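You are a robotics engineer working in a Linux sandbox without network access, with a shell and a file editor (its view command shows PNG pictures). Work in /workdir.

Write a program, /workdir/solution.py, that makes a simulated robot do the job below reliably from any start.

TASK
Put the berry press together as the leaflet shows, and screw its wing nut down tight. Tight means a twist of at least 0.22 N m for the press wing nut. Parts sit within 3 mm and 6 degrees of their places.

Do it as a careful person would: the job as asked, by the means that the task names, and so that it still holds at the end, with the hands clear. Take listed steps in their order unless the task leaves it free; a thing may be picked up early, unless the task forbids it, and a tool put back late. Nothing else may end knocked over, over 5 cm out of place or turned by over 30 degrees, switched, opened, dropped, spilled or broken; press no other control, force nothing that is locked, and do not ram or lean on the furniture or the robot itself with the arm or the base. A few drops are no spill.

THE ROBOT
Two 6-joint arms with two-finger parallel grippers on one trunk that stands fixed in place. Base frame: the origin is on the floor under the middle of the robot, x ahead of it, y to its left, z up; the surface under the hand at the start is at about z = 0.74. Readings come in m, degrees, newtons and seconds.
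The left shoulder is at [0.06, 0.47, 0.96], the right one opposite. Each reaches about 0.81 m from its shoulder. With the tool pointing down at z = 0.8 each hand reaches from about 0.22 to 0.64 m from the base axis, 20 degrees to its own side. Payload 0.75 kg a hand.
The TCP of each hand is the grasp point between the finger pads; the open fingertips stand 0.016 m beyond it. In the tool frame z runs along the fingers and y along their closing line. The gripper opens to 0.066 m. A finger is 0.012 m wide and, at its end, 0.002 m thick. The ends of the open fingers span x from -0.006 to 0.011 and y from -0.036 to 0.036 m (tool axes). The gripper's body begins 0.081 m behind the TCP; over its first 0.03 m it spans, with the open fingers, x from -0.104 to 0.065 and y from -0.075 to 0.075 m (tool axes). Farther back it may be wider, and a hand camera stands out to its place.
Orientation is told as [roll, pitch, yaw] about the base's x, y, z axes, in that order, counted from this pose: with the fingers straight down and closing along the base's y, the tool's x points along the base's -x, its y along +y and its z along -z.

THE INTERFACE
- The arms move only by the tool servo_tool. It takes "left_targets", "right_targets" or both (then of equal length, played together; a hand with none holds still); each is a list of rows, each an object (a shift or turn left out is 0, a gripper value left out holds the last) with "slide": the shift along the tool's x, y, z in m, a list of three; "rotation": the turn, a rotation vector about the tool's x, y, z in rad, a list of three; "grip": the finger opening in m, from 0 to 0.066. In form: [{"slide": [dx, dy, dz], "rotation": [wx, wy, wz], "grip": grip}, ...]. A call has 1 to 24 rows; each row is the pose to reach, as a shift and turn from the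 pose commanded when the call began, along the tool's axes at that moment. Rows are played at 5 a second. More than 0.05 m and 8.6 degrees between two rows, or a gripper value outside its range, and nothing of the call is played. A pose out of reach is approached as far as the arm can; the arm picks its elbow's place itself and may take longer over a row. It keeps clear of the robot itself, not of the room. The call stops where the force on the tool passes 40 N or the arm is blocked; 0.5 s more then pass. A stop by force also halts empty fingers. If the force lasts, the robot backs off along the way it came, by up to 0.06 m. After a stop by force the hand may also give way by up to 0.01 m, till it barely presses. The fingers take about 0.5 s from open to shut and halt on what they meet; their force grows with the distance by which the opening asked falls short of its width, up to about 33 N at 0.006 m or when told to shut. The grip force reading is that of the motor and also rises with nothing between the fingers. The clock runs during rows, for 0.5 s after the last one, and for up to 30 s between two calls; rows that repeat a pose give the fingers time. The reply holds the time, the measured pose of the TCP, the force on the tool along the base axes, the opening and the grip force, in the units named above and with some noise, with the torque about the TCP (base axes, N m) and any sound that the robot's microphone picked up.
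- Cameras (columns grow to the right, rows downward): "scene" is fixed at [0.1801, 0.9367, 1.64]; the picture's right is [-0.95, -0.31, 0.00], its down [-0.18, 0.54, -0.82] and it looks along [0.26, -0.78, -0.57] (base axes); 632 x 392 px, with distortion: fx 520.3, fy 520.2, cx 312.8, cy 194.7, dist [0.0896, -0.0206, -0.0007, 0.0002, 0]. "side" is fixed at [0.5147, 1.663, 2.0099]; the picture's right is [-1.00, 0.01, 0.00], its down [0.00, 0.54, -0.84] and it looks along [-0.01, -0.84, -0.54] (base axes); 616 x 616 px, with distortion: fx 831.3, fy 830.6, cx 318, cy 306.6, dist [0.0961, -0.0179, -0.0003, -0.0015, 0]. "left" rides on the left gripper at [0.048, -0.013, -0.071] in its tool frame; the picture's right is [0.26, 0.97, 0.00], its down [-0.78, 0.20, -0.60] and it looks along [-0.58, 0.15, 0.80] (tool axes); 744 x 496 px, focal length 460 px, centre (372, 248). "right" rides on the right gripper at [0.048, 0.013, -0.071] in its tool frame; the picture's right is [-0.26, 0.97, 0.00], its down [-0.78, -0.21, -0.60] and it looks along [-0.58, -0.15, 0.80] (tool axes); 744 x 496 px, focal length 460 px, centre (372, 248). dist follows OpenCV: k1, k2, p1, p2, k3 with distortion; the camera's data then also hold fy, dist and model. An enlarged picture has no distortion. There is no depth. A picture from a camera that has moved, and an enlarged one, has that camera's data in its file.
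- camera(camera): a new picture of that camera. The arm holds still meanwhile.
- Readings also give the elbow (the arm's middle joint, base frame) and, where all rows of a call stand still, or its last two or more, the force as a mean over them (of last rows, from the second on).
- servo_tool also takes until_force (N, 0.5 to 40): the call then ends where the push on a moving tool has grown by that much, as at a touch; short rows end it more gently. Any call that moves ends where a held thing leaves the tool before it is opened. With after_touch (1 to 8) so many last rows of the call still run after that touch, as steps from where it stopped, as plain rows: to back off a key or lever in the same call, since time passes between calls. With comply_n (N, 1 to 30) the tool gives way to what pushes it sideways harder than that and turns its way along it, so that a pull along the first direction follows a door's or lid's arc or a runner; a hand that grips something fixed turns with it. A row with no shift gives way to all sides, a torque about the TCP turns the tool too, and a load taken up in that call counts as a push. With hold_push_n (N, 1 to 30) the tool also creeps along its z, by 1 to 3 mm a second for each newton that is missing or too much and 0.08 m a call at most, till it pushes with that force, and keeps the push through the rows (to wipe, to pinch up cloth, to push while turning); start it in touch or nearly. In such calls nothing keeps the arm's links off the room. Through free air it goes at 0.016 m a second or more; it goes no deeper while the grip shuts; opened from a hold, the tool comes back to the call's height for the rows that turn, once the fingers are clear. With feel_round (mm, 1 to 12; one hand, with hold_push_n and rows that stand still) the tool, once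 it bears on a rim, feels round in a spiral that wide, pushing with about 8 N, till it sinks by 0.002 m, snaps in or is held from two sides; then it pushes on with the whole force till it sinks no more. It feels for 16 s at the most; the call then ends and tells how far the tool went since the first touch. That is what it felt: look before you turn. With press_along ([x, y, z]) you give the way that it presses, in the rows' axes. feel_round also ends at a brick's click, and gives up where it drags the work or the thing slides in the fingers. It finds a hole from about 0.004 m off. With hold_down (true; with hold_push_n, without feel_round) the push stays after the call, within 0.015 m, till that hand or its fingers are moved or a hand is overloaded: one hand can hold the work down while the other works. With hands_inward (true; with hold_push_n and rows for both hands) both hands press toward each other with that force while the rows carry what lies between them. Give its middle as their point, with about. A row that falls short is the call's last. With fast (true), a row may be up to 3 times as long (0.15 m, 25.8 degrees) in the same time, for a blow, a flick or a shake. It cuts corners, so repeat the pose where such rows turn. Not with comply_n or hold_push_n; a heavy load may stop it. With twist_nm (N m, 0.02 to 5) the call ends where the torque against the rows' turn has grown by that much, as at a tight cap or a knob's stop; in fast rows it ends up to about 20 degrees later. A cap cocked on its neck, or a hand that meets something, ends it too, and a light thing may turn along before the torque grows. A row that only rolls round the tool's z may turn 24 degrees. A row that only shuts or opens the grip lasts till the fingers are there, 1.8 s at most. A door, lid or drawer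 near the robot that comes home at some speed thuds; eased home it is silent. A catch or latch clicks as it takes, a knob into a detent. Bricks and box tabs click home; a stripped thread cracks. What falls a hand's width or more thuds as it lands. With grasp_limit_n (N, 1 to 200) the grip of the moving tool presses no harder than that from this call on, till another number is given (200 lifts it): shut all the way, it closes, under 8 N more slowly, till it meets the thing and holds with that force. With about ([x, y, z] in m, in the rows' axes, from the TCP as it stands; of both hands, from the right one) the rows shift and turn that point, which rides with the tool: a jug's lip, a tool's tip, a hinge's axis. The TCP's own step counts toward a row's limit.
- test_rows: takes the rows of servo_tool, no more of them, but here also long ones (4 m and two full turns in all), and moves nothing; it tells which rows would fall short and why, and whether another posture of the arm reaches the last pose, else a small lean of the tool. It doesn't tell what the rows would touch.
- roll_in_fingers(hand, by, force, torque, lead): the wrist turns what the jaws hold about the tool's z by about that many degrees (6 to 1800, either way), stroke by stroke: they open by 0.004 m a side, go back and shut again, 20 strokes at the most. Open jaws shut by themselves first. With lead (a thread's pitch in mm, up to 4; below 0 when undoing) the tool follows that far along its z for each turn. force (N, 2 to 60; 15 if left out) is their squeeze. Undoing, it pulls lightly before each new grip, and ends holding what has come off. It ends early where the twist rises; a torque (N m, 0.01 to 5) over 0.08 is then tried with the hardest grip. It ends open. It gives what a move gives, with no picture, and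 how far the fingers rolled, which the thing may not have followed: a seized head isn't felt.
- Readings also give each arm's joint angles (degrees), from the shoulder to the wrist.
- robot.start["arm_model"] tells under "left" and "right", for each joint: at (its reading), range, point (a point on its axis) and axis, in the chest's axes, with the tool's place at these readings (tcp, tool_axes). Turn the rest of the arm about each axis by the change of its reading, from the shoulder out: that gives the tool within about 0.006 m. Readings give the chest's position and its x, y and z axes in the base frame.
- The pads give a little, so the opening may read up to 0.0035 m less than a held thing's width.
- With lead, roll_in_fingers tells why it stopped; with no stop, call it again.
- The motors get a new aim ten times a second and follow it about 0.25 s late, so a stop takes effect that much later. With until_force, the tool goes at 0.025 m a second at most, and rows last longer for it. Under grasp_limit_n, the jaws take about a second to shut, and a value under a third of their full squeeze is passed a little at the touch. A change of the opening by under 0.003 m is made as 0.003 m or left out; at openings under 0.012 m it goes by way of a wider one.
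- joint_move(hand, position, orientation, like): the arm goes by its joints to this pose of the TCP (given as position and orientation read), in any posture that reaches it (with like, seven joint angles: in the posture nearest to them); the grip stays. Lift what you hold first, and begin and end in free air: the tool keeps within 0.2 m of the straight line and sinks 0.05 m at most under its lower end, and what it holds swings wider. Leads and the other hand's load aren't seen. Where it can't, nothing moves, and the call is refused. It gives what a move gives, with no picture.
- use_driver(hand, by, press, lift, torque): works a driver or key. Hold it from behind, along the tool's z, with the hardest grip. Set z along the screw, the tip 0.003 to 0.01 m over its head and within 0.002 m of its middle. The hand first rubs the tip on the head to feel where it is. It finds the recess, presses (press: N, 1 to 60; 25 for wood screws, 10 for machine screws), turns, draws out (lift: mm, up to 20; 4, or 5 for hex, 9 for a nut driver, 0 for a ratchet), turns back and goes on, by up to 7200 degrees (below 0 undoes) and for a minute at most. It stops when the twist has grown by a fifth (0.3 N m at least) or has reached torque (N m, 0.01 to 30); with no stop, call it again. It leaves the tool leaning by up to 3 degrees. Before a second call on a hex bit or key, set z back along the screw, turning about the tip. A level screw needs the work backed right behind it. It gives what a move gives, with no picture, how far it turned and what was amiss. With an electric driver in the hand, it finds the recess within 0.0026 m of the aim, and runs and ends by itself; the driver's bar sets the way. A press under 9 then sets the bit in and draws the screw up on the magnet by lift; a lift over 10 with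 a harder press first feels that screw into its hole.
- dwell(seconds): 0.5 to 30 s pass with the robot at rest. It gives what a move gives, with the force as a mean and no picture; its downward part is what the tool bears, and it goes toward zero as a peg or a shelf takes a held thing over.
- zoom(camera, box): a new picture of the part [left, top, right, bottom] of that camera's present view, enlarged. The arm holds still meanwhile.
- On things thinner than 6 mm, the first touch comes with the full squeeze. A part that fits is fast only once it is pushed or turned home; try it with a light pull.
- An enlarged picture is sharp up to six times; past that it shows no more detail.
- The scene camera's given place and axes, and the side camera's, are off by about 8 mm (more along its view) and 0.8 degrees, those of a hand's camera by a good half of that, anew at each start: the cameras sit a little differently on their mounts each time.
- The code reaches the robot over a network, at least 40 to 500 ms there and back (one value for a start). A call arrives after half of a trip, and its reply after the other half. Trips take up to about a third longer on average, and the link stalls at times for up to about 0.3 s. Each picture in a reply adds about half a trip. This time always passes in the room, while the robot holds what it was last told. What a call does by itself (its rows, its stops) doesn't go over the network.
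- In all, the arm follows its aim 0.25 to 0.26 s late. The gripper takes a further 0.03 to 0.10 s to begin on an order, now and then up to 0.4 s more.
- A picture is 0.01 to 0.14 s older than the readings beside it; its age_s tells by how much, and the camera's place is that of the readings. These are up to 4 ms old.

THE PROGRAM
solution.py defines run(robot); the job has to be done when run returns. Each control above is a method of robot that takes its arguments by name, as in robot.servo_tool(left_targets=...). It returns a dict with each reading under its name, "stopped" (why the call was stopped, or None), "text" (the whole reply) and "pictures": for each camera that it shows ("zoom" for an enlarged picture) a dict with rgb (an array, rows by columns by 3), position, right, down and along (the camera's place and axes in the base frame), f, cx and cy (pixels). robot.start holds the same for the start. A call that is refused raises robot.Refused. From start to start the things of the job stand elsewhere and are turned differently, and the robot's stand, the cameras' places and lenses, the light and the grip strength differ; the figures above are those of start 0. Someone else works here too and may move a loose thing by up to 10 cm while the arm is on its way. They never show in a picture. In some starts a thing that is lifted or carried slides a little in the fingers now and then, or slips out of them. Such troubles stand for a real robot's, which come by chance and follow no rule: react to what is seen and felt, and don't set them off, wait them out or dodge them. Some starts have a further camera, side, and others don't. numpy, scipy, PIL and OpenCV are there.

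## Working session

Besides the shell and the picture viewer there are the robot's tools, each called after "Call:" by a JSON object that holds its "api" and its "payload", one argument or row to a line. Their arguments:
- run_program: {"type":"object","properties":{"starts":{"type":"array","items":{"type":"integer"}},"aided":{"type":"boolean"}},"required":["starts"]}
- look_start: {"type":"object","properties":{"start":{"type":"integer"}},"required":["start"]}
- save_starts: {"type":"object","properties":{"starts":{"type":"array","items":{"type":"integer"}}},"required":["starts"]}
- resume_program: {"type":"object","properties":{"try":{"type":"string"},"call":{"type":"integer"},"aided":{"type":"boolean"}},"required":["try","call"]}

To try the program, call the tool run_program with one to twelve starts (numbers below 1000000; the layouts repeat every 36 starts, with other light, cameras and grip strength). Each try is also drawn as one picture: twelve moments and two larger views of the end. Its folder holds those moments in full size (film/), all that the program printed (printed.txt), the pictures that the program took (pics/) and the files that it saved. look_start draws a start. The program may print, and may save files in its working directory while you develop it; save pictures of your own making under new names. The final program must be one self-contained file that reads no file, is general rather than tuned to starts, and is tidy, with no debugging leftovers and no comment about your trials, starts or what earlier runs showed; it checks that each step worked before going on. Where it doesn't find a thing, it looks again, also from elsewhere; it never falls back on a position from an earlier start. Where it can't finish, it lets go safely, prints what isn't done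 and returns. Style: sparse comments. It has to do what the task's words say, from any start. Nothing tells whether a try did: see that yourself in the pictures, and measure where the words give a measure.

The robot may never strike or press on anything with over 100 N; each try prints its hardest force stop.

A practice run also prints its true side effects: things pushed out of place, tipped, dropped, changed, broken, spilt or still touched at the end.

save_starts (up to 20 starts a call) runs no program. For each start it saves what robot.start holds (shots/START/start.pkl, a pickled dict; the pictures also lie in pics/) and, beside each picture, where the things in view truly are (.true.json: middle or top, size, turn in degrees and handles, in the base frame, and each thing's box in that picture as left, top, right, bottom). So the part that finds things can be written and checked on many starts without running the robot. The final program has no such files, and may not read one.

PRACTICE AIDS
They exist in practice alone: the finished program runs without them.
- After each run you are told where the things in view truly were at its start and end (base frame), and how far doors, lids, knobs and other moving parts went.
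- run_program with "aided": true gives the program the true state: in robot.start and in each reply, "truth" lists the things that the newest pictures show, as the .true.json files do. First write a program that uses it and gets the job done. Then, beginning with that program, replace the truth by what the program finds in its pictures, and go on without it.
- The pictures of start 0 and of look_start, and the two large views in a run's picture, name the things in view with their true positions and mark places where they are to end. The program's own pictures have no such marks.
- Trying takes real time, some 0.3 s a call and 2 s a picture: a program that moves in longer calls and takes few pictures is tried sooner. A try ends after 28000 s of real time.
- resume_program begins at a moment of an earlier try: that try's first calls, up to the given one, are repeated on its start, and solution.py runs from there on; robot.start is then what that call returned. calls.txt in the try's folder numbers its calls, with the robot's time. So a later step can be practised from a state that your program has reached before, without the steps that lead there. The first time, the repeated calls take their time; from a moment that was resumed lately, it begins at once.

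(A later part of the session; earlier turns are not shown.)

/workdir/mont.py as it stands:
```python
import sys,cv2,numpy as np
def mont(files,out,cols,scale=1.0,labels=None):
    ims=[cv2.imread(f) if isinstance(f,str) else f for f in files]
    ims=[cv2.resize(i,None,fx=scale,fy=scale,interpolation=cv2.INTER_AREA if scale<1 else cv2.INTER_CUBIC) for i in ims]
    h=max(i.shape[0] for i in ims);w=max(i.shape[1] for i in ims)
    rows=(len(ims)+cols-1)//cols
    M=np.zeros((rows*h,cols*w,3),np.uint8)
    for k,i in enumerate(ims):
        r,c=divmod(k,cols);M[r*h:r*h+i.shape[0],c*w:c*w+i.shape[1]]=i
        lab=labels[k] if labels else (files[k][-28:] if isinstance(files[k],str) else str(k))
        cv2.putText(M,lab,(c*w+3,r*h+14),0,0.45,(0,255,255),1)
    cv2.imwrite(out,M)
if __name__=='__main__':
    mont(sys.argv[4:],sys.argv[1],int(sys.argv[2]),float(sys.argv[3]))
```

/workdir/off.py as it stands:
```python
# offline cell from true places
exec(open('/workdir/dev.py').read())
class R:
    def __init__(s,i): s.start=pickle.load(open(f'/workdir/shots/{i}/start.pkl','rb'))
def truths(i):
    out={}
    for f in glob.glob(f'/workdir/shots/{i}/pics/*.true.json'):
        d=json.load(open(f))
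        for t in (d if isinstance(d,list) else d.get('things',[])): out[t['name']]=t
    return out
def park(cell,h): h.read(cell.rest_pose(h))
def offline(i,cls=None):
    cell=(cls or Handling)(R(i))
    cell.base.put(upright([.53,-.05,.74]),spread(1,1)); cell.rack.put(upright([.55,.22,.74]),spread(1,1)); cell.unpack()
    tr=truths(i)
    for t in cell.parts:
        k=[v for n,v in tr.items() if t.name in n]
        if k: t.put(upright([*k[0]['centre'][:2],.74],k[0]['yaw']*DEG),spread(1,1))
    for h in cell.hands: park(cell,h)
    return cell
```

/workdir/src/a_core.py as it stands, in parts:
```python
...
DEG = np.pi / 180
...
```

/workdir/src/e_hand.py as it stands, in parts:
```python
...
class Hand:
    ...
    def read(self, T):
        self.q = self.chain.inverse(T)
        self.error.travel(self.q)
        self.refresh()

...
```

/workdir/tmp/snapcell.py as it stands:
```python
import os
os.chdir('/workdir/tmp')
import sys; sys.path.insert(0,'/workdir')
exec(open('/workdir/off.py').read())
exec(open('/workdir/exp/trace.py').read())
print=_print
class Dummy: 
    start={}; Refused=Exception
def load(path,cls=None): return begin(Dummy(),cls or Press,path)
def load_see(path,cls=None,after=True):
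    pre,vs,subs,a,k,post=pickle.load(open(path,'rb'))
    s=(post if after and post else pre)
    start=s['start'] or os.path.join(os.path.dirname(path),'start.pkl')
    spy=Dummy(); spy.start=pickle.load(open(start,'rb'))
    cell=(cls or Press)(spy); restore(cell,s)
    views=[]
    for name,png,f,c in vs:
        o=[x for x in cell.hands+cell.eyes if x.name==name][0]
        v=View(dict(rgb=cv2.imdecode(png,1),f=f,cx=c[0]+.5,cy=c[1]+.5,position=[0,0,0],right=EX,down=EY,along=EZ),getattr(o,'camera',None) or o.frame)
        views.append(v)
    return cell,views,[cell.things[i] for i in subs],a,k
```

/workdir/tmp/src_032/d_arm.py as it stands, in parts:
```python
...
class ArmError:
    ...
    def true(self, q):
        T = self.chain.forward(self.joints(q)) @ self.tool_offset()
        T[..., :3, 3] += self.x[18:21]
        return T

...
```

Call:
{"api": "run_program", "payload": {
  "starts": [7,8,11,12,13,15,16,17,19,20,21,22],
  "aided": true
}}

```text
start 7: the program ran to its end; ended at 2365 s after 1205 calls; force stops 0; side effects: none; picture: runs/033_start7/film.png
truly, at the start (base frame, m): press stave middle [0.502, 0.284, 0.803], turned -90.0 degrees; press stave middle [0.502, 0.22, 0.803], turned -90.0 degrees; press stave middle [0.502, 0.156, 0.803], turned -90.0 degrees; press stave middle [0.55, 0.284, 0.803], turned -90.0 degrees; press stave middle [0.55, 0.22, 0.803], turned -90.0 degrees; press stave middle [0.55, 0.156, 0.803], turned -90.0 degrees; press stave middle [0.598, 0.284, 0.803], turned -90.0 degrees; press stave middle [0.598, 0.22, 0.803], turned -90.0 degrees; press stave middle [0.598, 0.156, 0.803], turned -90.0 degrees; drain grid middle [0.558, -0.234, 0.75], turned -82.0 degrees; basket hoop middle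 [0.407, -0.236, 0.758], turned -106.0 degrees; pressing plate middle [0.507, -0.429, 0.783], turned -122.0 degrees; pressing block middle [0.681, -0.364, 0.756], turned -67.0 degrees; thrust collar middle [0.651, -0.449, 0.745], turned -127.0 degrees; press wing nut middle [0.697, -0.264, 0.758], turned -105.0 degrees
truly, at the end (base frame, m): press stave middle [0.582, -0.031, 0.835], turned -70.0 degrees; press stave middle [0.558, -0.098, 0.835], turned -150.0 degrees; press stave middle [0.474, -0.05, 0.835], turned -91.0 degrees; press stave middle [0.558, -0.002, 0.835], turned -30.0 degrees; press stave middle [0.521, 0.005, 0.835], turned 9.0 degrees; press stave middle [0.521, -0.105, 0.835], turned 170.0 degrees; press stave middle [0.583, -0.069, 0.835], turned -110.0 degrees; press stave middle [0.487, -0.086, 0.835], turned -50.0 degrees; press stave middle [0.487, -0.014, 0.835], turned -130.0 degrees; drain grid middle [0.531, -0.05, 0.79], turned -72.0 degrees; basket hoop middle [0.531, -0.051, 0.893], turned -90.0 degrees; pressing plate middle [0.529, -0.049, 0.842], turned -54.0 degrees; pressing block middle [0.53, -0.05, 0.901], turned -43.0 degrees; thrust collar middle [0.53, -0.049, 0.922], turned -161.0 degrees; press wing nut middle [0.53, -0.05, 0.946], turned -115.0 degrees
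DONE xyz [ -0.1   0.  188.2] yaw 64.9 tilt 0.2 TRUE [  0.   0. 206.] yaw -115.0 tilt 0; believed [  0.    0.  205.7]
real 2185 s, robot 2365 s, calls 1205

start 8: the program ran to its end; ended at 2409 s after 1242 calls; force stops 0; side effects: none; picture: runs/033_start8/film.png
truly, at the start (base frame, m): press stave middle [0.502, 0.284, 0.803], turned -90.0 degrees; press stave middle [0.502, 0.22, 0.803], turned -90.0 degrees; press stave middle [0.502, 0.156, 0.803], turned -90.0 degrees; press stave middle [0.55, 0.284, 0.803], turned -90.0 degrees; press stave middle [0.55, 0.22, 0.803], turned -90.0 degrees; press stave middle [0.55, 0.156, 0.803], turned -90.0 degrees; press stave middle [0.598, 0.284, 0.803], turned -90.0 degrees; press stave middle [0.598, 0.22, 0.803], turned -90.0 degrees; press stave middle [0.598, 0.156, 0.803], turned -90.0 degrees; drain grid middle [0.673, -0.263, 0.75], turned -101.0 degrees; basket hoop middle [0.424, -0.277, 0.758], turned -94.0 degrees; pressing plate middle [0.47, -0.446, 0.783], turned -101.0 degrees; pressing block middle [0.641, -0.373, 0.756], turned -105.0 degrees; thrust collar middle [0.572, -0.432, 0.745], turned -105.0 degrees; press wing nut middle [0.72, -0.38, 0.758], turned -101.0 degrees
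truly, at the end (base frame, m): press stave middle [0.582, -0.031, 0.835], turned -69.0 degrees; press stave middle [0.558, -0.098, 0.835], turned -150.0 degrees; press stave middle [0.474, -0.05, 0.835], turned -90.0 degrees; press stave middle [0.558, -0.001, 0.835], turned -30.0 degrees; press stave middle [0.52, 0.005, 0.835], turned 10.0 degrees; press stave middle [0.52, -0.105, 0.835], turned 170.0 degrees; press stave middle [0.583, -0.069, 0.835], turned -110.0 degrees; press stave middle [0.487, -0.085, 0.835], turned -50.0 degrees; press stave middle [0.487, -0.014, 0.835], turned -130.0 degrees; drain grid middle [0.53, -0.05, 0.79], turned -82.0 degrees; basket hoop middle [0.529, -0.05, 0.893], turned 90.0 degrees; pressing plate middle [0.529, -0.049, 0.842], turned -28.0 degrees; pressing block middle [0.53, -0.049, 0.901], turned -82.0 degrees; thrust collar middle [0.53, -0.049, 0.922], turned 5.0 degrees; press wing nut middle [0.53, -0.05, 0.946], turned -122.0 degrees
the stave does not sit in its place
the pressing block is not where it was
DONE xyz [  0.    0.1 188. ] yaw 57.9 tilt 0.5 TRUE [  0.   0. 206.] yaw -122.0 tilt 0; believed [  0.1   0.1 205.5]
real 2209 s, robot 2409 s, calls 1242

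start 11: the program ran to its end; ended at 2345 s after 1245 calls; force stops 0; side effects: none; picture: runs/033_start11/film.png
truly, at the start (base frame, m): press stave middle [0.502, 0.284, 0.803], turned -90.0 degrees; press stave middle [0.502, 0.22, 0.803], turned -90.0 degrees; press stave middle [0.502, 0.156, 0.803], turned -90.0 degrees; press stave middle [0.55, 0.284, 0.803], turned -90.0 degrees; press stave middle [0.55, 0.22, 0.803], turned -90.0 degrees; press stave middle [0.55, 0.156, 0.803], turned -90.0 degrees; press stave middle [0.598, 0.284, 0.803], turned -90.0 degrees; press stave middle [0.598, 0.22, 0.803], turned -90.0 degrees; press stave middle [0.598, 0.156, 0.803], turned -90.0 degrees; drain grid middle [0.65, -0.252, 0.75], turned -66.0 degrees; basket hoop middle [0.479, -0.263, 0.758], turned -78.0 degrees; pressing plate middle [0.481, -0.419, 0.783], turned -98.0 degrees; pressing block middle [0.62, -0.388, 0.756], turned -90.0 degrees; thrust collar middle [0.603, -0.476, 0.745], turned -85.0 degrees; press wing nut middle [0.717, -0.402, 0.758], turned -85.0 degrees
truly, at the end (base frame, m): press stave middle [0.583, -0.031, 0.835], turned -69.0 degrees; press stave middle [0.558, -0.099, 0.835], turned -150.0 degrees; press stave middle [0.474, -0.05, 0.835], turned -90.0 degrees; press stave middle [0.558, -0.001, 0.835], turned -30.0 degrees; press stave middle [0.521, 0.006, 0.835], turned 10.0 degrees; press stave middle [0.521, -0.105, 0.835], turned 170.0 degrees; press stave middle [0.582, -0.069, 0.835], turned -110.0 degrees; press stave middle [0.488, -0.086, 0.835], turned -50.0 degrees; press stave middle [0.487, -0.014, 0.835], turned -130.0 degrees; drain grid middle [0.529, -0.05, 0.79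], turned -106.0 degrees; basket hoop middle [0.531, -0.049, 0.893], turned -90.0 degrees; pressing plate middle [0.529, -0.049, 0.842], turned -170.0 degrees; pressing block middle [0.529, -0.05, 0.901], turned -80.0 degrees; thrust collar middle [0.53, -0.049, 0.922], turned -115.0 degrees; press wing nut middle [0.53, -0.05, 0.946], turned 64.0 degrees
DONE xyz [ -0.    0.1 188.2] yaw -115.3 tilt 0.4 TRUE [  0.   0. 206.] yaw 64.0 tilt 0; believed [  0.1   0.  205.6]
real 2115 s, robot 2345 s, calls 1245

start 12: the program ran to its end; ended at 840 s after 455 calls; force stops 0; side effects: none; picture: runs/033_start12/film.png
truly, at the start (base frame, m): press stave middle [0.502, 0.284, 0.803], turned -90.0 degrees; press stave middle [0.502, 0.22, 0.803], turned -90.0 degrees; press stave middle [0.502, 0.156, 0.803], turned -90.0 degrees; press stave middle [0.55, 0.284, 0.803], turned -90.0 degrees; press stave middle [0.55, 0.22, 0.803], turned -90.0 degrees; press stave middle [0.55, 0.156, 0.803], turned -90.0 degrees; press stave middle [0.598, 0.284, 0.803], turned -90.0 degrees; press stave middle [0.598, 0.22, 0.803], turned -90.0 degrees; press stave middle [0.598, 0.156, 0.803], turned -90.0 degrees; drain grid middle [0.671, -0.239, 0.75], turned -94.0 degrees; basket hoop middle [0.517, -0.258, 0.758], turned -91.0 degrees; pressing plate middle [0.48, -0.444, 0.783], turned -111.0 degrees; pressing block middle [0.593, -0.371, 0.756], turned -89.0 degrees; thrust collar middle [0.588, -0.44, 0.745], turned -103.0 degrees; press wing nut middle [0.704, -0.344, 0.758], turned -114.0 degrees
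truly, at the end (base frame, m): press stave middle [0.583, -0.031, 0.835], turned -70.0 degrees; press stave middle [0.558, -0.098, 0.835], turned -150.0 degrees; press stave middle [0.443, 0.049, 0.757], turned -45.0 degrees; press stave middle [0.558, -0.002, 0.835], turned -31.0 degrees; press stave middle [0.521, 0.001, 0.835], turned 10.0 degrees; press stave middle [0.55, 0.156, 0.803], turned -90.0 degrees; press stave middle [0.582, -0.069, 0.835], turned -110.0 degrees; press stave middle [0.487, -0.086, 0.835], turned -50.0 degrees; press stave middle [0.598, 0.156, 0.803], turned -90.0 degrees; drain grid middle [0.53, -0.05, 0.79], turned -138.0 degrees; basket hoop middle [0.517, -0.258, 0.758], turned -91.0 degrees; pressing plate middle [0.48, -0.444, 0.783], turned -111.0 degrees; pressing block middle [0.593, -0.371, 0.756], turned -89.0 degrees; thrust collar middle [0.588, -0.44, 0.745], turned -103.0 degrees; press wing nut middle [0.704, -0.344, 0.758], turned -114.0 degrees
the left arm was stopped: stopped in row 8 (left hand): the held thing left the tool; the commanded pose is now the measured one
the stave is out of reach
the stave is out of reach
the stave is out of reach
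the stave is out of reach
the stave is out of reach
the stave is out of reach
the stave is out of reach
the stave is out of reach
the stave is out of reach
Gave up, as the stave is out of reach. Not done: the near staves, the hoop, the plate, the block, the collar, starting the wing nut, screwing the wing nut tight.
real 934 s, robot 840 s, calls 455

start 13: the program ran to its end; ended at 2386 s after 1229 calls; force stops 0; side effects: none; picture: runs/033_start13/film.png
truly, at the start (base frame, m): press stave middle [0.502, 0.284, 0.803], turned -90.0 degrees; press stave middle [0.502, 0.22, 0.803], turned -90.0 degrees; press stave middle [0.502, 0.156, 0.803], turned -90.0 degrees; press stave middle [0.55, 0.284, 0.803], turned -90.0 degrees; press stave middle [0.55, 0.22, 0.803], turned -90.0 degrees; press stave middle [0.55, 0.156, 0.803], turned -90.0 degrees; press stave middle [0.598, 0.284, 0.803], turned -90.0 degrees; press stave middle [0.598, 0.22, 0.803], turned -90.0 degrees; press stave middle [0.598, 0.156, 0.803], turned -90.0 degrees; drain grid middle [0.653, -0.232, 0.75], turned -82.0 degrees; basket hoop middle [0.44, -0.269, 0.758], turned -94.0 degrees; pressing plate middle [0.452, -0.456, 0.783], turned -94.0 degrees; pressing block middle [0.603, -0.336, 0.756], turned -75.0 degrees; thrust collar middle [0.579, -0.432, 0.745], turned -101.0 degrees; press wing nut middle [0.692, -0.381, 0.758], turned -90.0 degrees
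truly, at the end (base frame, m): press stave middle [0.582, -0.031, 0.835], turned -69.0 degrees; press stave middle [0.558, -0.098, 0.835], turned -150.0 degrees; press stave middle [0.475, -0.05, 0.835], turned -90.0 degrees; press stave middle [0.558, -0.001, 0.835], turned -30.0 degrees; press stave middle [0.521, 0.005, 0.835], turned 10.0 degrees; press stave middle [0.521, -0.105, 0.835], turned 170.0 degrees; press stave middle [0.582, -0.069, 0.835], turned -110.0 degrees; press stave middle [0.487, -0.086, 0.835], turned -50.0 degrees; press stave middle [0.488, -0.014, 0.835], turned -130.0 degrees; drain grid middle [0.53, -0.049, 0.79], turned -73.0 degrees; basket hoop middle [0.53, -0.051, 0.893], turned 90.0 degrees; pressing plate middle [0.529, -0.05, 0.842], turned -26.0 degrees; pressing block middle [0.529, -0.05, 0.901], turned 14.0 degrees; thrust collar middle [0.53, -0.05, 0.922], turned -73.0 degrees; press wing nut middle [0.53, -0.05, 0.946], turned -111.0 degrees
DONE xyz [ -0.2  -0.  188.1] yaw 68.8 tilt 0.4 TRUE [  0.   0. 206.] yaw -111.0 tilt 0; believed [ -0.1  -0.1 205.6]
real 2150 s, robot 2386 s, calls 1229

start 15: the program ran to its end; ended at 2387 s after 1213 calls; force stops 0; side effects: none; picture: runs/033_start15/film.png
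truly, at the start (base frame, m): press stave middle [0.502, 0.284, 0.803], turned -90.0 degrees; press stave middle [0.502, 0.22, 0.803], turned -90.0 degrees; press stave middle [0.502, 0.156, 0.803], turned -90.0 degrees; press stave middle [0.55, 0.284, 0.803], turned -90.0 degrees; press stave middle [0.55, 0.22, 0.803], turned -90.0 degrees; press stave middle [0.55, 0.156, 0.803], turned -90.0 degrees; press stave middle [0.598, 0.284, 0.803], turned -90.0 degrees; press stave middle [0.598, 0.22, 0.803], turned -90.0 degrees; press stave middle [0.598, 0.156, 0.803], turned -90.0 degrees; drain grid middle [0.666, -0.252, 0.75], turned -92.0 degrees; basket hoop middle [0.501, -0.275, 0.758], turned -71.0 degrees; pressing plate middle [0.42, -0.44, 0.783], turned -104.0 degrees; pressing block middle [0.575, -0.412, 0.756], turned -61.0 degrees; thrust collar middle [0.614, -0.49, 0.745], turned -79.0 degrees; press wing nut middle [0.712, -0.369, 0.758], turned -107.0 degrees
truly, at the end (base frame, m): press stave middle [0.582, -0.031, 0.835], turned -70.0 degrees; press stave middle [0.558, -0.099, 0.835], turned -150.0 degrees; press stave middle [0.474, -0.05, 0.835], turned -90.0 degrees; press stave middle [0.558, -0.001, 0.835], turned -31.0 degrees; press stave middle [0.521, 0.005, 0.835], turned 9.0 degrees; press stave middle [0.521, -0.105, 0.835], turned 171.0 degrees; press stave middle [0.582, -0.069, 0.835], turned -110.0 degrees; press stave middle [0.487, -0.087, 0.835], turned -50.0 degrees; press stave middle [0.487, -0.013, 0.835], turned -130.0 degrees; drain grid middle [0.53, -0.05, 0.79], turned -133.0 degrees; basket hoop middle [0.529, -0.049, 0.893], turned -89.0 degrees; pressing plate middle [0.53, -0.05, 0.842], turned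 -14.0 degrees; pressing block middle [0.53, -0.051, 0.901], turned 49.0 degrees; thrust collar middle [0.531, -0.05, 0.922], turned -26.0 degrees; press wing nut middle [0.53, -0.05, 0.946], turned -109.0 degrees
DONE xyz [ -0.1  -0.  188.1] yaw 70.6 tilt 0.5 TRUE [  0.   0. 206.] yaw -109.0 tilt 0; believed [  0.   -0.  205.5]
real 2167 s, robot 2387 s, calls 1213

start 16: the program ran to its end; ended at 2683 s after 1220 calls; force stops 0; side effects: none; picture: runs/033_start16/film.png
truly, at the start (base frame, m): press stave middle [0.502, 0.284, 0.803], turned -90.0 degrees; press stave middle [0.502, 0.22, 0.803], turned -90.0 degrees; press stave middle [0.502, 0.156, 0.803], turned -90.0 degrees; press stave middle [0.55, 0.284, 0.803], turned -90.0 degrees; press stave middle [0.55, 0.22, 0.803], turned -90.0 degrees; press stave middle [0.55, 0.156, 0.803], turned -90.0 degrees; press stave middle [0.598, 0.284, 0.803], turned -90.0 degrees; press stave middle [0.598, 0.22, 0.803], turned -90.0 degrees; press stave middle [0.598, 0.156, 0.803], turned -90.0 degrees; drain grid middle [0.622, -0.251, 0.75], turned -109.0 degrees; basket hoop middle [0.461, -0.268, 0.758], turned -106.0 degrees; pressing plate middle [0.465, -0.436, 0.783], turned -123.0 degrees; pressing block middle [0.574, -0.404, 0.756], turned -96.0 degrees; thrust collar middle [0.659, -0.425, 0.745], turned -93.0 degrees; press wing nut middle [0.711, -0.35, 0.758], turned -87.0 degrees
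truly, at the end (base frame, m): press stave middle [0.583, -0.031, 0.835], turned -70.0 degrees; press stave middle [0.558, -0.098, 0.835], turned -150.0 degrees; press stave middle [0.474, -0.05, 0.835], turned -90.0 degrees; press stave middle [0.558, -0.001, 0.835], turned -30.0 degrees; press stave middle [0.521, 0.005, 0.835], turned 9.0 degrees; press stave middle [0.52, -0.105, 0.835], turned 170.0 degrees; press stave middle [0.582, -0.069, 0.835], turned -110.0 degrees; press stave middle [0.487, -0.086, 0.835], turned -50.0 degrees; press stave middle [0.487, -0.014, 0.835], turned -130.0 degrees; drain grid middle [0.53, -0.051, 0.79], turned -159.0 degrees; basket hoop middle [0.529, -0.049, 0.893], turned -90.0 degrees; pressing plate middle [0.53, -0.049, 0.842], turned 167.0 degrees; pressing block middle [0.53, -0.05, 0.901], turned -95.0 degrees; thrust collar middle [0.531, -0.05, 0.922], turned -63.0 degrees; press wing nut middle [0.53, -0.05, 0.946], turned -110.0 degrees
DONE xyz [ -0.1   0.  188.1] yaw 70.4 tilt 0.4 TRUE [  0.   0. 206.] yaw -110.0 tilt 0; believed [  0.    0.  205.5]
real 2259 s, robot 2682 s, calls 1220

start 17: the program ran to its end; ended at 2181 s after 1234 calls; force stops 0; side effects: none; picture: runs/033_start17/film.png
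truly, at the start (base frame, m): press stave middle [0.502, 0.284, 0.803], turned -90.0 degrees; press stave middle [0.502, 0.22, 0.803], turned -90.0 degrees; press stave middle [0.502, 0.156, 0.803], turned -90.0 degrees; press stave middle [0.55, 0.284, 0.803], turned -90.0 degrees; press stave middle [0.55, 0.22, 0.803], turned -90.0 degrees; press stave middle [0.55, 0.156, 0.803], turned -90.0 degrees; press stave middle [0.598, 0.284, 0.803], turned -90.0 degrees; press stave middle [0.598, 0.22, 0.803], turned -90.0 degrees; press stave middle [0.598, 0.156, 0.803], turned -90.0 degrees; drain grid middle [0.668, -0.253, 0.75], turned -87.0 degrees; basket hoop middle [0.483, -0.279, 0.758], turned -57.0 degrees; pressing plate middle [0.516, -0.444, 0.783], turned -101.0 degrees; pressing block middle [0.63, -0.366, 0.756], turned -89.0 degrees; thrust collar middle [0.64, -0.449, 0.745], turned -115.0 degrees; press wing nut middle [0.71, -0.35, 0.758], turned -91.0 degrees
truly, at the end (base frame, m): press stave middle [0.583, -0.031, 0.835], turned -70.0 degrees; press stave middle [0.558, -0.098, 0.835], turned -150.0 degrees; press stave middle [0.474, -0.05, 0.835], turned -91.0 degrees; press stave middle [0.558, -0.001, 0.835], turned -30.0 degrees; press stave middle [0.521, 0.006, 0.835], turned 10.0 degrees; press stave middle [0.521, -0.105, 0.835], turned 171.0 degrees; press stave middle [0.582, -0.069, 0.835], turned -109.0 degrees; press stave middle [0.487, -0.086, 0.835], turned -50.0 degrees; press stave middle [0.487, -0.014, 0.835], turned -130.0 degrees; drain grid middle [0.529, -0.05, 0.79], turned -62.0 degrees; basket hoop middle [0.53, -0.049, 0.893], turned -89.0 degrees; pressing plate middle [0.529, -0.05, 0.842], turned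 -160.0 degrees; pressing block middle [0.529, -0.05, 0.901], turned 2.0 degrees; thrust collar middle [0.53, -0.05, 0.922], turned -95.0 degrees; press wing nut middle [0.53, -0.05, 0.946], turned -110.0 degrees
out of the right arm's reach
no way to set the pressing plate down
DONE xyz [ -0.   -0.1 188.1] yaw 69.5 tilt 0.5 TRUE [  0.   0. 206.] yaw -110.0 tilt 0; believed [  0.1  -0.2 205.5]
real 2012 s, robot 2181 s, calls 1234

start 19: the program ran to its end; ended at 2318 s after 1201 calls; force stops 0; side effects: none; picture: runs/033_start19/film.png
truly, at the start (base frame, m): press stave middle [0.502, 0.284, 0.803], turned -90.0 degrees; press stave middle [0.502, 0.22, 0.803], turned -90.0 degrees; press stave middle [0.502, 0.156, 0.803], turned -90.0 degrees; press stave middle [0.55, 0.284, 0.803], turned -90.0 degrees; press stave middle [0.55, 0.22, 0.803], turned -90.0 degrees; press stave middle [0.55, 0.156, 0.803], turned -90.0 degrees; press stave middle [0.598, 0.284, 0.803], turned -90.0 degrees; press stave middle [0.598, 0.22, 0.803], turned -90.0 degrees; press stave middle [0.598, 0.156, 0.803], turned -90.0 degrees; drain grid middle [0.673, -0.246, 0.75], turned -100.0 degrees; basket hoop middle [0.411, -0.241, 0.758], turned -111.0 degrees; pressing plate middle [0.389, -0.429, 0.783], turned -68.0 degrees; pressing block middle [0.55, -0.289, 0.756], turned -83.0 degrees; thrust collar middle [0.532, -0.433, 0.745], turned -80.0 degrees; press wing nut middle [0.624, -0.435, 0.758], turned -52.0 degrees
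truly, at the end (base frame, m): press stave middle [0.582, -0.031, 0.835], turned -70.0 degrees; press stave middle [0.558, -0.098, 0.835], turned -150.0 degrees; press stave middle [0.474, -0.05, 0.835], turned -90.0 degrees; press stave middle [0.557, -0.002, 0.835], turned -30.0 degrees; press stave middle [0.52, 0.005, 0.835], turned 10.0 degrees; press stave middle [0.52, -0.105, 0.835], turned 170.0 degrees; press stave middle [0.582, -0.069, 0.835], turned -110.0 degrees; press stave middle [0.487, -0.086, 0.835], turned -49.0 degrees; press stave middle [0.487, -0.014, 0.835], turned -130.0 degrees; drain grid middle [0.53, -0.05, 0.79], turned -89.0 degrees; basket hoop middle [0.529, -0.05, 0.893], turned 90.0 degrees; pressing plate middle [0.529, -0.051, 0.842], turned -133.0 degrees; pressing block middle [0.531, -0.049, 0.901], turned -93.0 degrees; thrust collar middle [0.531, -0.051, 0.922], turned -51.0 degrees; press wing nut middle [0.53, -0.05, 0.946], turned 68.0 degrees
DONE xyz [ -0.    0.1 188. ] yaw -112.5 tilt 0.4 TRUE [  0.   0. 206.] yaw 68.0 tilt 0; believed [  0.1   0.  205.5]
real 2384 s, robot 2318 s, calls 1201

start 20: the program ran to its end; ended at 2204 s after 1214 calls; force stops 0; side effects: none; picture: runs/033_start20/film.png
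truly, at the start (base frame, m): press stave middle [0.502, 0.284, 0.803], turned -90.0 degrees; press stave middle [0.502, 0.22, 0.803], turned -90.0 degrees; press stave middle [0.502, 0.156, 0.803], turned -90.0 degrees; press stave middle [0.55, 0.284, 0.803], turned -90.0 degrees; press stave middle [0.55, 0.22, 0.803], turned -90.0 degrees; press stave middle [0.55, 0.156, 0.803], turned -90.0 degrees; press stave middle [0.598, 0.284, 0.803], turned -90.0 degrees; press stave middle [0.598, 0.22, 0.803], turned -90.0 degrees; press stave middle [0.598, 0.156, 0.803], turned -90.0 degrees; drain grid middle [0.644, -0.248, 0.75], turned -75.0 degrees; basket hoop middle [0.482, -0.252, 0.758], turned -96.0 degrees; pressing plate middle [0.517, -0.412, 0.783], turned -80.0 degrees; pressing block middle [0.628, -0.381, 0.756], turned -83.0 degrees; thrust collar middle [0.614, -0.449, 0.745], turned -88.0 degrees; press wing nut middle [0.721, -0.363, 0.758], turned -78.0 degrees
truly, at the end (base frame, m): press stave middle [0.582, -0.03, 0.835], turned -70.0 degrees; press stave middle [0.559, -0.099, 0.835], turned -150.0 degrees; press stave middle [0.474, -0.05, 0.835], turned -90.0 degrees; press stave middle [0.558, -0.002, 0.835], turned -30.0 degrees; press stave middle [0.52, 0.005, 0.835], turned 10.0 degrees; press stave middle [0.52, -0.105, 0.835], turned 170.0 degrees; press stave middle [0.582, -0.069, 0.835], turned -110.0 degrees; press stave middle [0.487, -0.085, 0.835], turned -50.0 degrees; press stave middle [0.487, -0.014, 0.835], turned -130.0 degrees; drain grid middle [0.53, -0.05, 0.79], turned -122.0 degrees; basket hoop middle [0.531, -0.049, 0.893], turned -90.0 degrees; pressing plate middle [0.53, -0.049, 0.842], turned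 -136.0 degrees; pressing block middle [0.531, -0.049, 0.901], turned -63.0 degrees; thrust collar middle [0.531, -0.05, 0.922], turned -106.0 degrees; press wing nut middle [0.53, -0.05, 0.946], turned 70.0 degrees
DONE xyz [  0.   -0.1 188. ] yaw -110.4 tilt 0.3 TRUE [  0.   0. 206.] yaw 70.0 tilt 0; believed [  0.1  -0.1 205.5]
real 2064 s, robot 2204 s, calls 1214

start 21: the program ran to its end; ended at 2329 s after 1202 calls; force stops 0; side effects: none; picture: runs/033_start21/film.png
truly, at the start (base frame, m): press stave middle [0.502, 0.284, 0.803], turned -90.0 degrees; press stave middle [0.502, 0.22, 0.803], turned -90.0 degrees; press stave middle [0.502, 0.156, 0.803], turned -90.0 degrees; press stave middle [0.55, 0.284, 0.803], turned -90.0 degrees; press stave middle [0.55, 0.22, 0.803], turned -90.0 degrees; press stave middle [0.55, 0.156, 0.803], turned -90.0 degrees; press stave middle [0.598, 0.284, 0.803], turned -90.0 degrees; press stave middle [0.598, 0.22, 0.803], turned -90.0 degrees; press stave middle [0.598, 0.156, 0.803], turned -90.0 degrees; drain grid middle [0.603, -0.225, 0.75], turned -99.0 degrees; basket hoop middle [0.458, -0.264, 0.758], turned -84.0 degrees; pressing plate middle [0.458, -0.413, 0.783], turned -77.0 degrees; pressing block middle [0.609, -0.363, 0.756], turned -97.0 degrees; thrust collar middle [0.649, -0.447, 0.745], turned -60.0 degrees; press wing nut middle [0.704, -0.341, 0.758], turned -103.0 degrees
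truly, at the end (base frame, m): press stave middle [0.583, -0.031, 0.835], turned -70.0 degrees; press stave middle [0.557, -0.098, 0.835], turned -150.0 degrees; press stave middle [0.474, -0.05, 0.835], turned -90.0 degrees; press stave middle [0.558, -0.001, 0.835], turned -31.0 degrees; press stave middle [0.52, 0.005, 0.835], turned 10.0 degrees; press stave middle [0.52, -0.105, 0.835], turned 170.0 degrees; press stave middle [0.582, -0.069, 0.835], turned -110.0 degrees; press stave middle [0.488, -0.086, 0.835], turned -50.0 degrees; press stave middle [0.487, -0.014, 0.835], turned -130.0 degrees; drain grid middle [0.53, -0.05, 0.79], turned -148.0 degrees; basket hoop middle [0.53, -0.05, 0.893], turned -90.0 degrees; pressing plate middle [0.529, -0.05, 0.842], turned -146.0 degrees; pressing block middle [0.53, -0.05, 0.901], turned -8.0 degrees; thrust collar middle [0.53, -0.05, 0.922], turned -10.0 degrees; press wing nut middle [0.53, -0.05, 0.946], turned -114.0 degrees
DONE xyz [ -0.1   0.1 188.2] yaw 65.9 tilt 0.3 TRUE [  0.   0. 206.] yaw -114.0 tilt 0; believed [  0.    0.  205.6]
real 2075 s, robot 2329 s, calls 1202

start 22: the program ran to its end; ended at 2192 s after 1215 calls; force stops 0; side effects: none; picture: runs/033_start22/film.png
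truly, at the start (base frame, m): press stave middle [0.502, 0.284, 0.803], turned -90.0 degrees; press stave middle [0.502, 0.22, 0.803], turned -90.0 degrees; press stave middle [0.502, 0.156, 0.803], turned -90.0 degrees; press stave middle [0.55, 0.284, 0.803], turned -90.0 degrees; press stave middle [0.55, 0.22, 0.803], turned -90.0 degrees; press stave middle [0.55, 0.156, 0.803], turned -90.0 degrees; press stave middle [0.598, 0.284, 0.803], turned -90.0 degrees; press stave middle [0.598, 0.22, 0.803], turned -90.0 degrees; press stave middle [0.598, 0.156, 0.803], turned -90.0 degrees; drain grid middle [0.548, -0.261, 0.75], turned -98.0 degrees; basket hoop middle [0.409, -0.248, 0.758], turned -94.0 degrees; pressing plate middle [0.42, -0.44, 0.783], turned -62.0 degrees; pressing block middle [0.682, -0.269, 0.756], turned -110.0 degrees; thrust collar middle [0.614, -0.458, 0.745], turned -72.0 degrees; press wing nut middle [0.716, -0.369, 0.758], turned -81.0 degrees
truly, at the end (base frame, m): press stave middle [0.583, -0.031, 0.835], turned -70.0 degrees; press stave middle [0.558, -0.098, 0.835], turned -150.0 degrees; press stave middle [0.474, -0.05, 0.835], turned -90.0 degrees; press stave middle [0.558, -0.001, 0.835], turned -30.0 degrees; press stave middle [0.521, 0.005, 0.835], turned 10.0 degrees; press stave middle [0.52, -0.105, 0.835], turned 170.0 degrees; press stave middle [0.583, -0.069, 0.835], turned -110.0 degrees; press stave middle [0.487, -0.086, 0.835], turned -51.0 degrees; press stave middle [0.487, -0.014, 0.835], turned -130.0 degrees; drain grid middle [0.531, -0.05, 0.79], turned -98.0 degrees; basket hoop middle [0.531, -0.049, 0.893], turned 90.0 degrees; pressing plate middle [0.529, -0.049, 0.842], turned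 -135.0 degrees; pressing block middle [0.53, -0.05, 0.901], turned -40.0 degrees; thrust collar middle [0.53, -0.05, 0.922], turned -33.0 degrees; press wing nut middle [0.53, -0.05, 0.946], turned 58.0 degrees
DONE xyz [ -0.1   0.  188.2] yaw -121.9 tilt 0.4 TRUE [  0.   0. 206.] yaw 58.0 tilt 0; believed [  0.   -0.  205.6]
real 2156 s, robot 2192 s, calls 1215
```

```bash
cd /workdir; awk '/SNAP 07/,0' runs/033_start12/trace.txt | sed -E 's/ [a-z]{2}\/(base|rack):[0-9.]+\([0-9]+\)//g; s/ (left|right|scene|side)\([^)]*\)//g' | cut -c1-200 | head -24; ls runs/033_start12/film; sed -n 425,456p runs/033_start12/calls.txt | tr '\n' ';' | cut -c1-900; grep -B12 -A6 "does not sit" runs/033_start8/trace.txt | sed -E 's/ [a-z]{2}\/(base|rack):[0-9.]+\([0-9]+\)//g; s/ (left|right|scene|side)\([^)]*\)//g' | cut -c1-200
```

```text
[405 752s] SNAP 07 call 405
[405 752s] plan stave left tilt 40 direct 0.1s
[408 761s] see#72 check_place le/stave:0.75(136) > stave(-0.6 0.0 0.1 | -0.0 0.0 -0.3)  0.3s
[410 763s] see#73 check_place le/stave:0.87(86) > stave(0.9 0.5 0.1 | -0.0 0.0 0.2)  0.2s
[412 765s] see#74 check_place le/stave:0.88(97) > stave(0.5 0.2 0.1 | -0.0 0.0 0.4)  0.1s
[415 770s] grip left 0 -> 9.0 20.2 q [-22.  47.  76. -50.  52.  96.]
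[417 776s] STOPPED servo_tool stopped in row 8 (left hand): the held thing left the tool; the commanded pose is now the measured one
[417 776s] TEXT stopped in row 8 (left hand): the held thing left the tool; the commanded pose is now the measured one
[417 776s] PRINT the left arm was stopped: stopped in row 8 (left hand): the held thing left the tool; the commanded pose is now the measured one
[419 778s] grip left 22 -> 22.0 0.1 q [-30.  46.  65. -43.  55.  79.]
[429 803s] see#75 find FAILED >   1.4s
[431 803s] see#76 find FAILED >   3.1s
[437 803s] see#77 search si/stave:0.80(116) > stave(-1.8 -0.0 -0.0 | -0.0 -0.0 -0.0)  0.3s
[437 803s] FOUND stave xyz [ 26.6 211.1   0.1] yaw 71.1 tilt 0.1 TRUE [ 20. 206.  63.] yaw -90.0 tilt 0; believed [ 26.5 211.1  55.1]
[437 803s] PRINT the stave is out of reach
[439 821s] PRINT the stave is out of reach
[441 823s] PRINT the stave is out of reach
[443 825s] PRINT the stave is out of reach
[445 828s] PRINT the stave is out of reach
[447 830s] PRINT the stave is out of reach
[449 832s] PRINT the stave is out of reach
[451 834s] PRINT the stave is out of reach
[453 836s] PRINT the stave is out of reach
[453 836s] PRINT Gave up, as the stave is out of reach. Not done: the near staves, the hoop, the plate, the block, the collar, starting the wing nut, screwing the wing nut tight.
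00_0s.png
01_39s.png
02_77s.png
03_107s.png
04_157s.png
05_203s.png
06_281s.png
07_352s.png
08_436s.png
09_544s.png
10_746s.png
11_840s.png
425 794.6 s servo_tool;426 800.0 s servo_tool;427 802.6 s servo_tool;428 802.7 s zoom;429 803.0 s zoom;430 804.2 s zoom;431 804.4 s zoom;432 805.6 s zoom;433 807.5 s zoom;434 810.3 s zoom;435 812.4 s zoom;436 813.7 s zoom;437 816.2 s zoom;438 820.2 s joint_move;439 821.0 s joint_move;440 822.4 s joint_move;441 823.2 s joint_move;442 824.6 s joint_move;443 825.4 s joint_move;444 826.9 s joint_move;445 827.7 s joint_move;446 829.1 s joint_move;447 829.9 s joint_move;448 831.2 s joint_move;449 832.0 s joint_move;450 833.5 s joint_move;451 834.3 s joint_move;452 835.6 s joint_move;453 836.4 s joint_move;454 838.6 s servo_tool;455 840.2 s servo_tool;
[384 740s] SNAP 06 call 384
[384 740s] plan stave left tilt 45 direct 0.4s
[388 752s] see#67 check_place le/stave:0.86(132) > stave(-0.4 -0.4 -0.1 | -0.0 0.0 -0.3)  0.9s
[390 755s] see#68 check_place le/stave:0.58(91) > stave(1.6 1.4 0.3 | -0.0 0.1 -2.5)  0.9s
[392 758s] see#69 check_place le/stave:0.75(105) > stave(0.8 -0.0 0.2 | -0.0 0.0 0.2)  0.5s
[398 767s] grip left 0 -> 8.8 32.8 q [-11.  63.  47. -48.  71. 101.]
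[407 806s] see#70 watch le/stave:0.82(91) ri/stave:0.69(195) si/stave:0.85(51) > stave(-1.6 0.2 -0.0 | 0.0 0.0 -0.1) EV [118, 110, 108, 116, 95, 94, 86, 94, 95, 95, 95, 80] pick 0 ERR -0.7 0.8 0.0 yaw
[411 814s] see#71 watch le/stave:0.82(91) ri/stave:0.83(173) si/stave:0.95(90) > stave(0.2 -0.1 0.0 | 0.0 -0.1 -0.1) EV [163, 119, 105, 113, 145, 160, 111] pick 0 ERR -0.2 0.1 -0.2 yaw 0.0 tilt 0.2/0 
[420 828s]    lower to 0: (0.3 0.1 0.4 | -1.0 0.1 179.7) F [-3.4  3.   4. ] w 8.8 load 0.3
[422 831s] grip left 22 -> 21.8 0.1 q [-53.  60.  47.   4.  28.  -3.]
[426 834s] see#72 sits le/stave:0.04(99) ri/stave:0.92(158) si/stave:0.98(64) > stave(1.4 -2.9 -0.4 | -0.7 -0.2 -2.2)  0.6s
[426 834s] SITS False stave xyz [-41.6 -33.1  39.6] yaw 127.8 tilt 0.7 TRUE [-43. -35.  95.] yaw -50.0 tilt 0; believed [-42.  -33.6  94.6]
[426 834s] PRINT the stave does not sit in its place
[436 857s] see#73 sits si/stave:0.90(132) > stave(0.6 -0.5 -0.3 | 0.2 0.1 -1.9)  0.5s
[436 857s] SITS True stave xyz [-42.9 -35.2  39.7] yaw 128.1 tilt 0.2 TRUE [-43. -35.  95.] yaw -50.0 tilt 0; believed [-42.8 -35.1  94.7]
[436 857s] FOUND stave xyz [-42.9 -35.2  39.7] yaw 128.1 tilt 0.2 TRUE [-43. -35.  95.] yaw -50.0 tilt 0; believed [-42.8 -35.1  94.7]
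[436 857s] SNAP 07 call 436
[436 857s] plan stave left tilt 40 direct 0.3s
[439 868s] see#74 check_place le/stave:0.76(139) > stave(3.8 0.2 0.3 | -0.0 -0.1 -0.5)  0.2s
```

View /workdir/runs/033_start12/film.png

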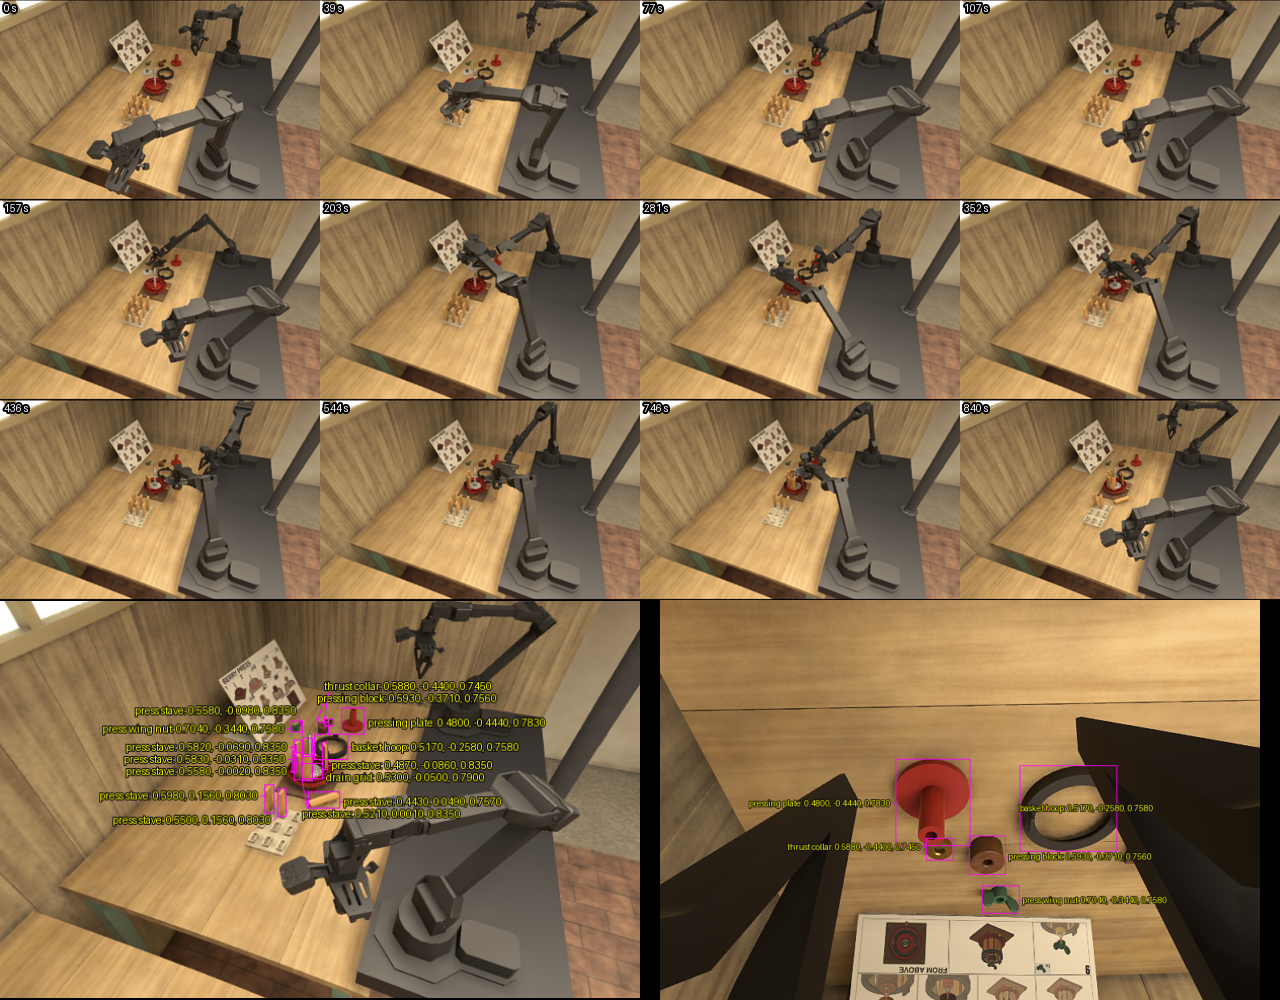

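```bash
cd /workdir && grep SITS runs/033_start12/trace.txt | cut -c1-150; python3 - <<'EOF'
exec(open('/workdir/tmp/snapcell.py').read())
c=load('/workdir/runs/033_start12/snap_07.pkl')
for q in ([-22,47,76,-50,52,96],[-30,46,65,-43,55,79]):
    print(c.left.error.true(np.radians(q))[:3,3])
pre,vs,subs,a,truth,post=pickle.load(open('/workdir/runs/033_start12/see076.pkl','rb'))
for t in truth:
    if 'stave' in t['name']: print({k:v for k,v in t.items() if k not in('box','name')})
print(c.left.chain.limits/DEG, c.right.chain.limits/DEG)
EOF
ls runs/033_start12/pics | tail -12
```

```text
[106 241s] SITS True drain grid xyz [-0.2  0.2 40.4] yaw 0.0 tilt 0.3 TRUE [ 0.  0. 50.] yaw -138.0 tilt 0; believed [-0.3  0.2 50.4]
[149 311s] SITS True stave xyz [53.5 19.5 40.4] yaw 110.0 tilt 0.1 TRUE [53. 19. 95.] yaw -70.0 tilt 0; believed [53.6 19.5 95.4]
[189 380s] SITS True stave xyz [28.3 48.1 40.2] yaw 149.7 tilt 0.1 TRUE [28. 48. 95.] yaw -31.0 tilt 0; believed [28.3 48.  95.2]
[259 501s] SITS True stave xyz [ 52.6 -19.2  39.8] yaw 70.0 tilt 0.2 TRUE [ 52. -19.  95.] yaw -110.0 tilt 0; believed [ 52.5 -19.3  94.8]
[324 610s] SITS True stave xyz [ 28. -48.  40.] yaw 30.1 tilt 0.1 TRUE [ 28. -48.  95.] yaw -150.0 tilt 0; believed [ 28.1 -48.   95. ]
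[363 678s] SITS True stave xyz [-9.8 55.5 40.2] yaw -170.4 tilt 0.1 TRUE [-10.  55.  95.] yaw 9.0 tilt 0; believed [-9.8 55.4 95.2]
[405 752s] SITS True stave xyz [-43.4 -35.9  39.7] yaw 129.8 tilt 0.4 TRUE [-43. -36.  95.] yaw -50.0 tilt 0; believed [-43.4 -36.2  94.7]
[0.5  0.17 0.85]
[0.5  0.1  0.91]
{'centre': [0.583, -0.031, 0.835], 'size': [0.03, 0.01, 0.11], 'yaw': -70.0, 'tilt': 0, 'foot_top_z': [0.78, 0.89]}
{'centre': [0.558, -0.098, 0.835], 'size': [0.03, 0.01, 0.11], 'yaw': -150.0, 'tilt': 0, 'foot_top_z': [0.78, 0.89]}
{'centre': [0.443, 0.049, 0.757], 'size': [0.03, 0.01, 0.11], 'yaw': -45.0, 'tilt': 90, 'foot_top_z': [0.752, 0.762]}
{'centre': [0.558, -0.002, 0.835], 'size': [0.03, 0.01, 0.11], 'yaw': -31.0, 'tilt': 0, 'foot_top_z': [0.78, 0.89]}
{'centre': [0.521, 0.001, 0.835], 'size': [0.03, 0.01, 0.11], 'yaw': 10.0, 'tilt': 5, 'foot_top_z': [0.78, 0.89]}
{'centre': [0.55, 0.156, 0.803], 'size': [0.03, 0.01, 0.11], 'yaw': -90.0, 'tilt': 0, 'foot_top_z': [0.748, 0.858]}
{'centre': [0.582, -0.069, 0.835], 'size': [0.03, 0.01, 0.11], 'yaw': -110.0, 'tilt': 0, 'foot_top_z': [0.78, 0.89]}
{'centre': [0.487, -0.086, 0.835], 'size': [0.03, 0.01, 0.11], 'yaw': -50.0, 'tilt': 0, 'foot_top_z': [0.78, 0.89]}
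{'centre': [0.598, 0.156, 0.803], 'size': [0.03, 0.01, 0.11], 'yaw': -90.0, 'tilt': 0, 'foot_top_z': [0.748, 0.858]}
[[-175.    -92.78   14.   -175.03   10.   -175.05]
 [ 175.     81.22  166.78  174.97  125.97  174.95]] [[-175.    -92.76   14.   -175.04   10.   -174.96]
 [ 175.     81.24  166.77  174.96  125.98  175.04]]
479_zoom.json
479_zoom.png
480_zoom.json
480_zoom.png
481_zoom.json
481_zoom.png
482_zoom.json
482_zoom.png
483_zoom.json
483_zoom.png
484_zoom.json
484_zoom.png
```

```bash
cd /workdir && python3 - <<'EOF'
exec(open('/workdir/tmp/snapcell.py').read())
for f in sorted(glob.glob('/workdir/runs/033_start12/see*.pkl'))[-6:]:
    pre,vs,subs,a,truth,post=pickle.load(open(f,'rb'))
    print(f[-10:],pre['calls'],a[0],[(t['centre'],t['tilt']) for t in truth if 'stave' in t['name'] and abs(t['centre'][0]-.521)<.01 and abs(t['centre'][1])<.02])
EOF
python3 mont.py tmp/m.png 3 0.8 $(ls runs/033_start12/pics/*zoom.png | tail -10 | sed -n '1p;2p;5p')
```

```text
see063.pkl 341 watch []
see064.pkl 345 watch [([0.519, 0.005, 0.863], 0)]
see069.pkl 384 watch [([0.52, 0.005, 0.835], 0)]
see070.pkl 388 watch [([0.52, 0.005, 0.835], 0)]
see075.pkl 429 find [([0.521, 0.001, 0.835], 5)]
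see076.pkl 431 find [([0.521, 0.001, 0.835], 5)]
```

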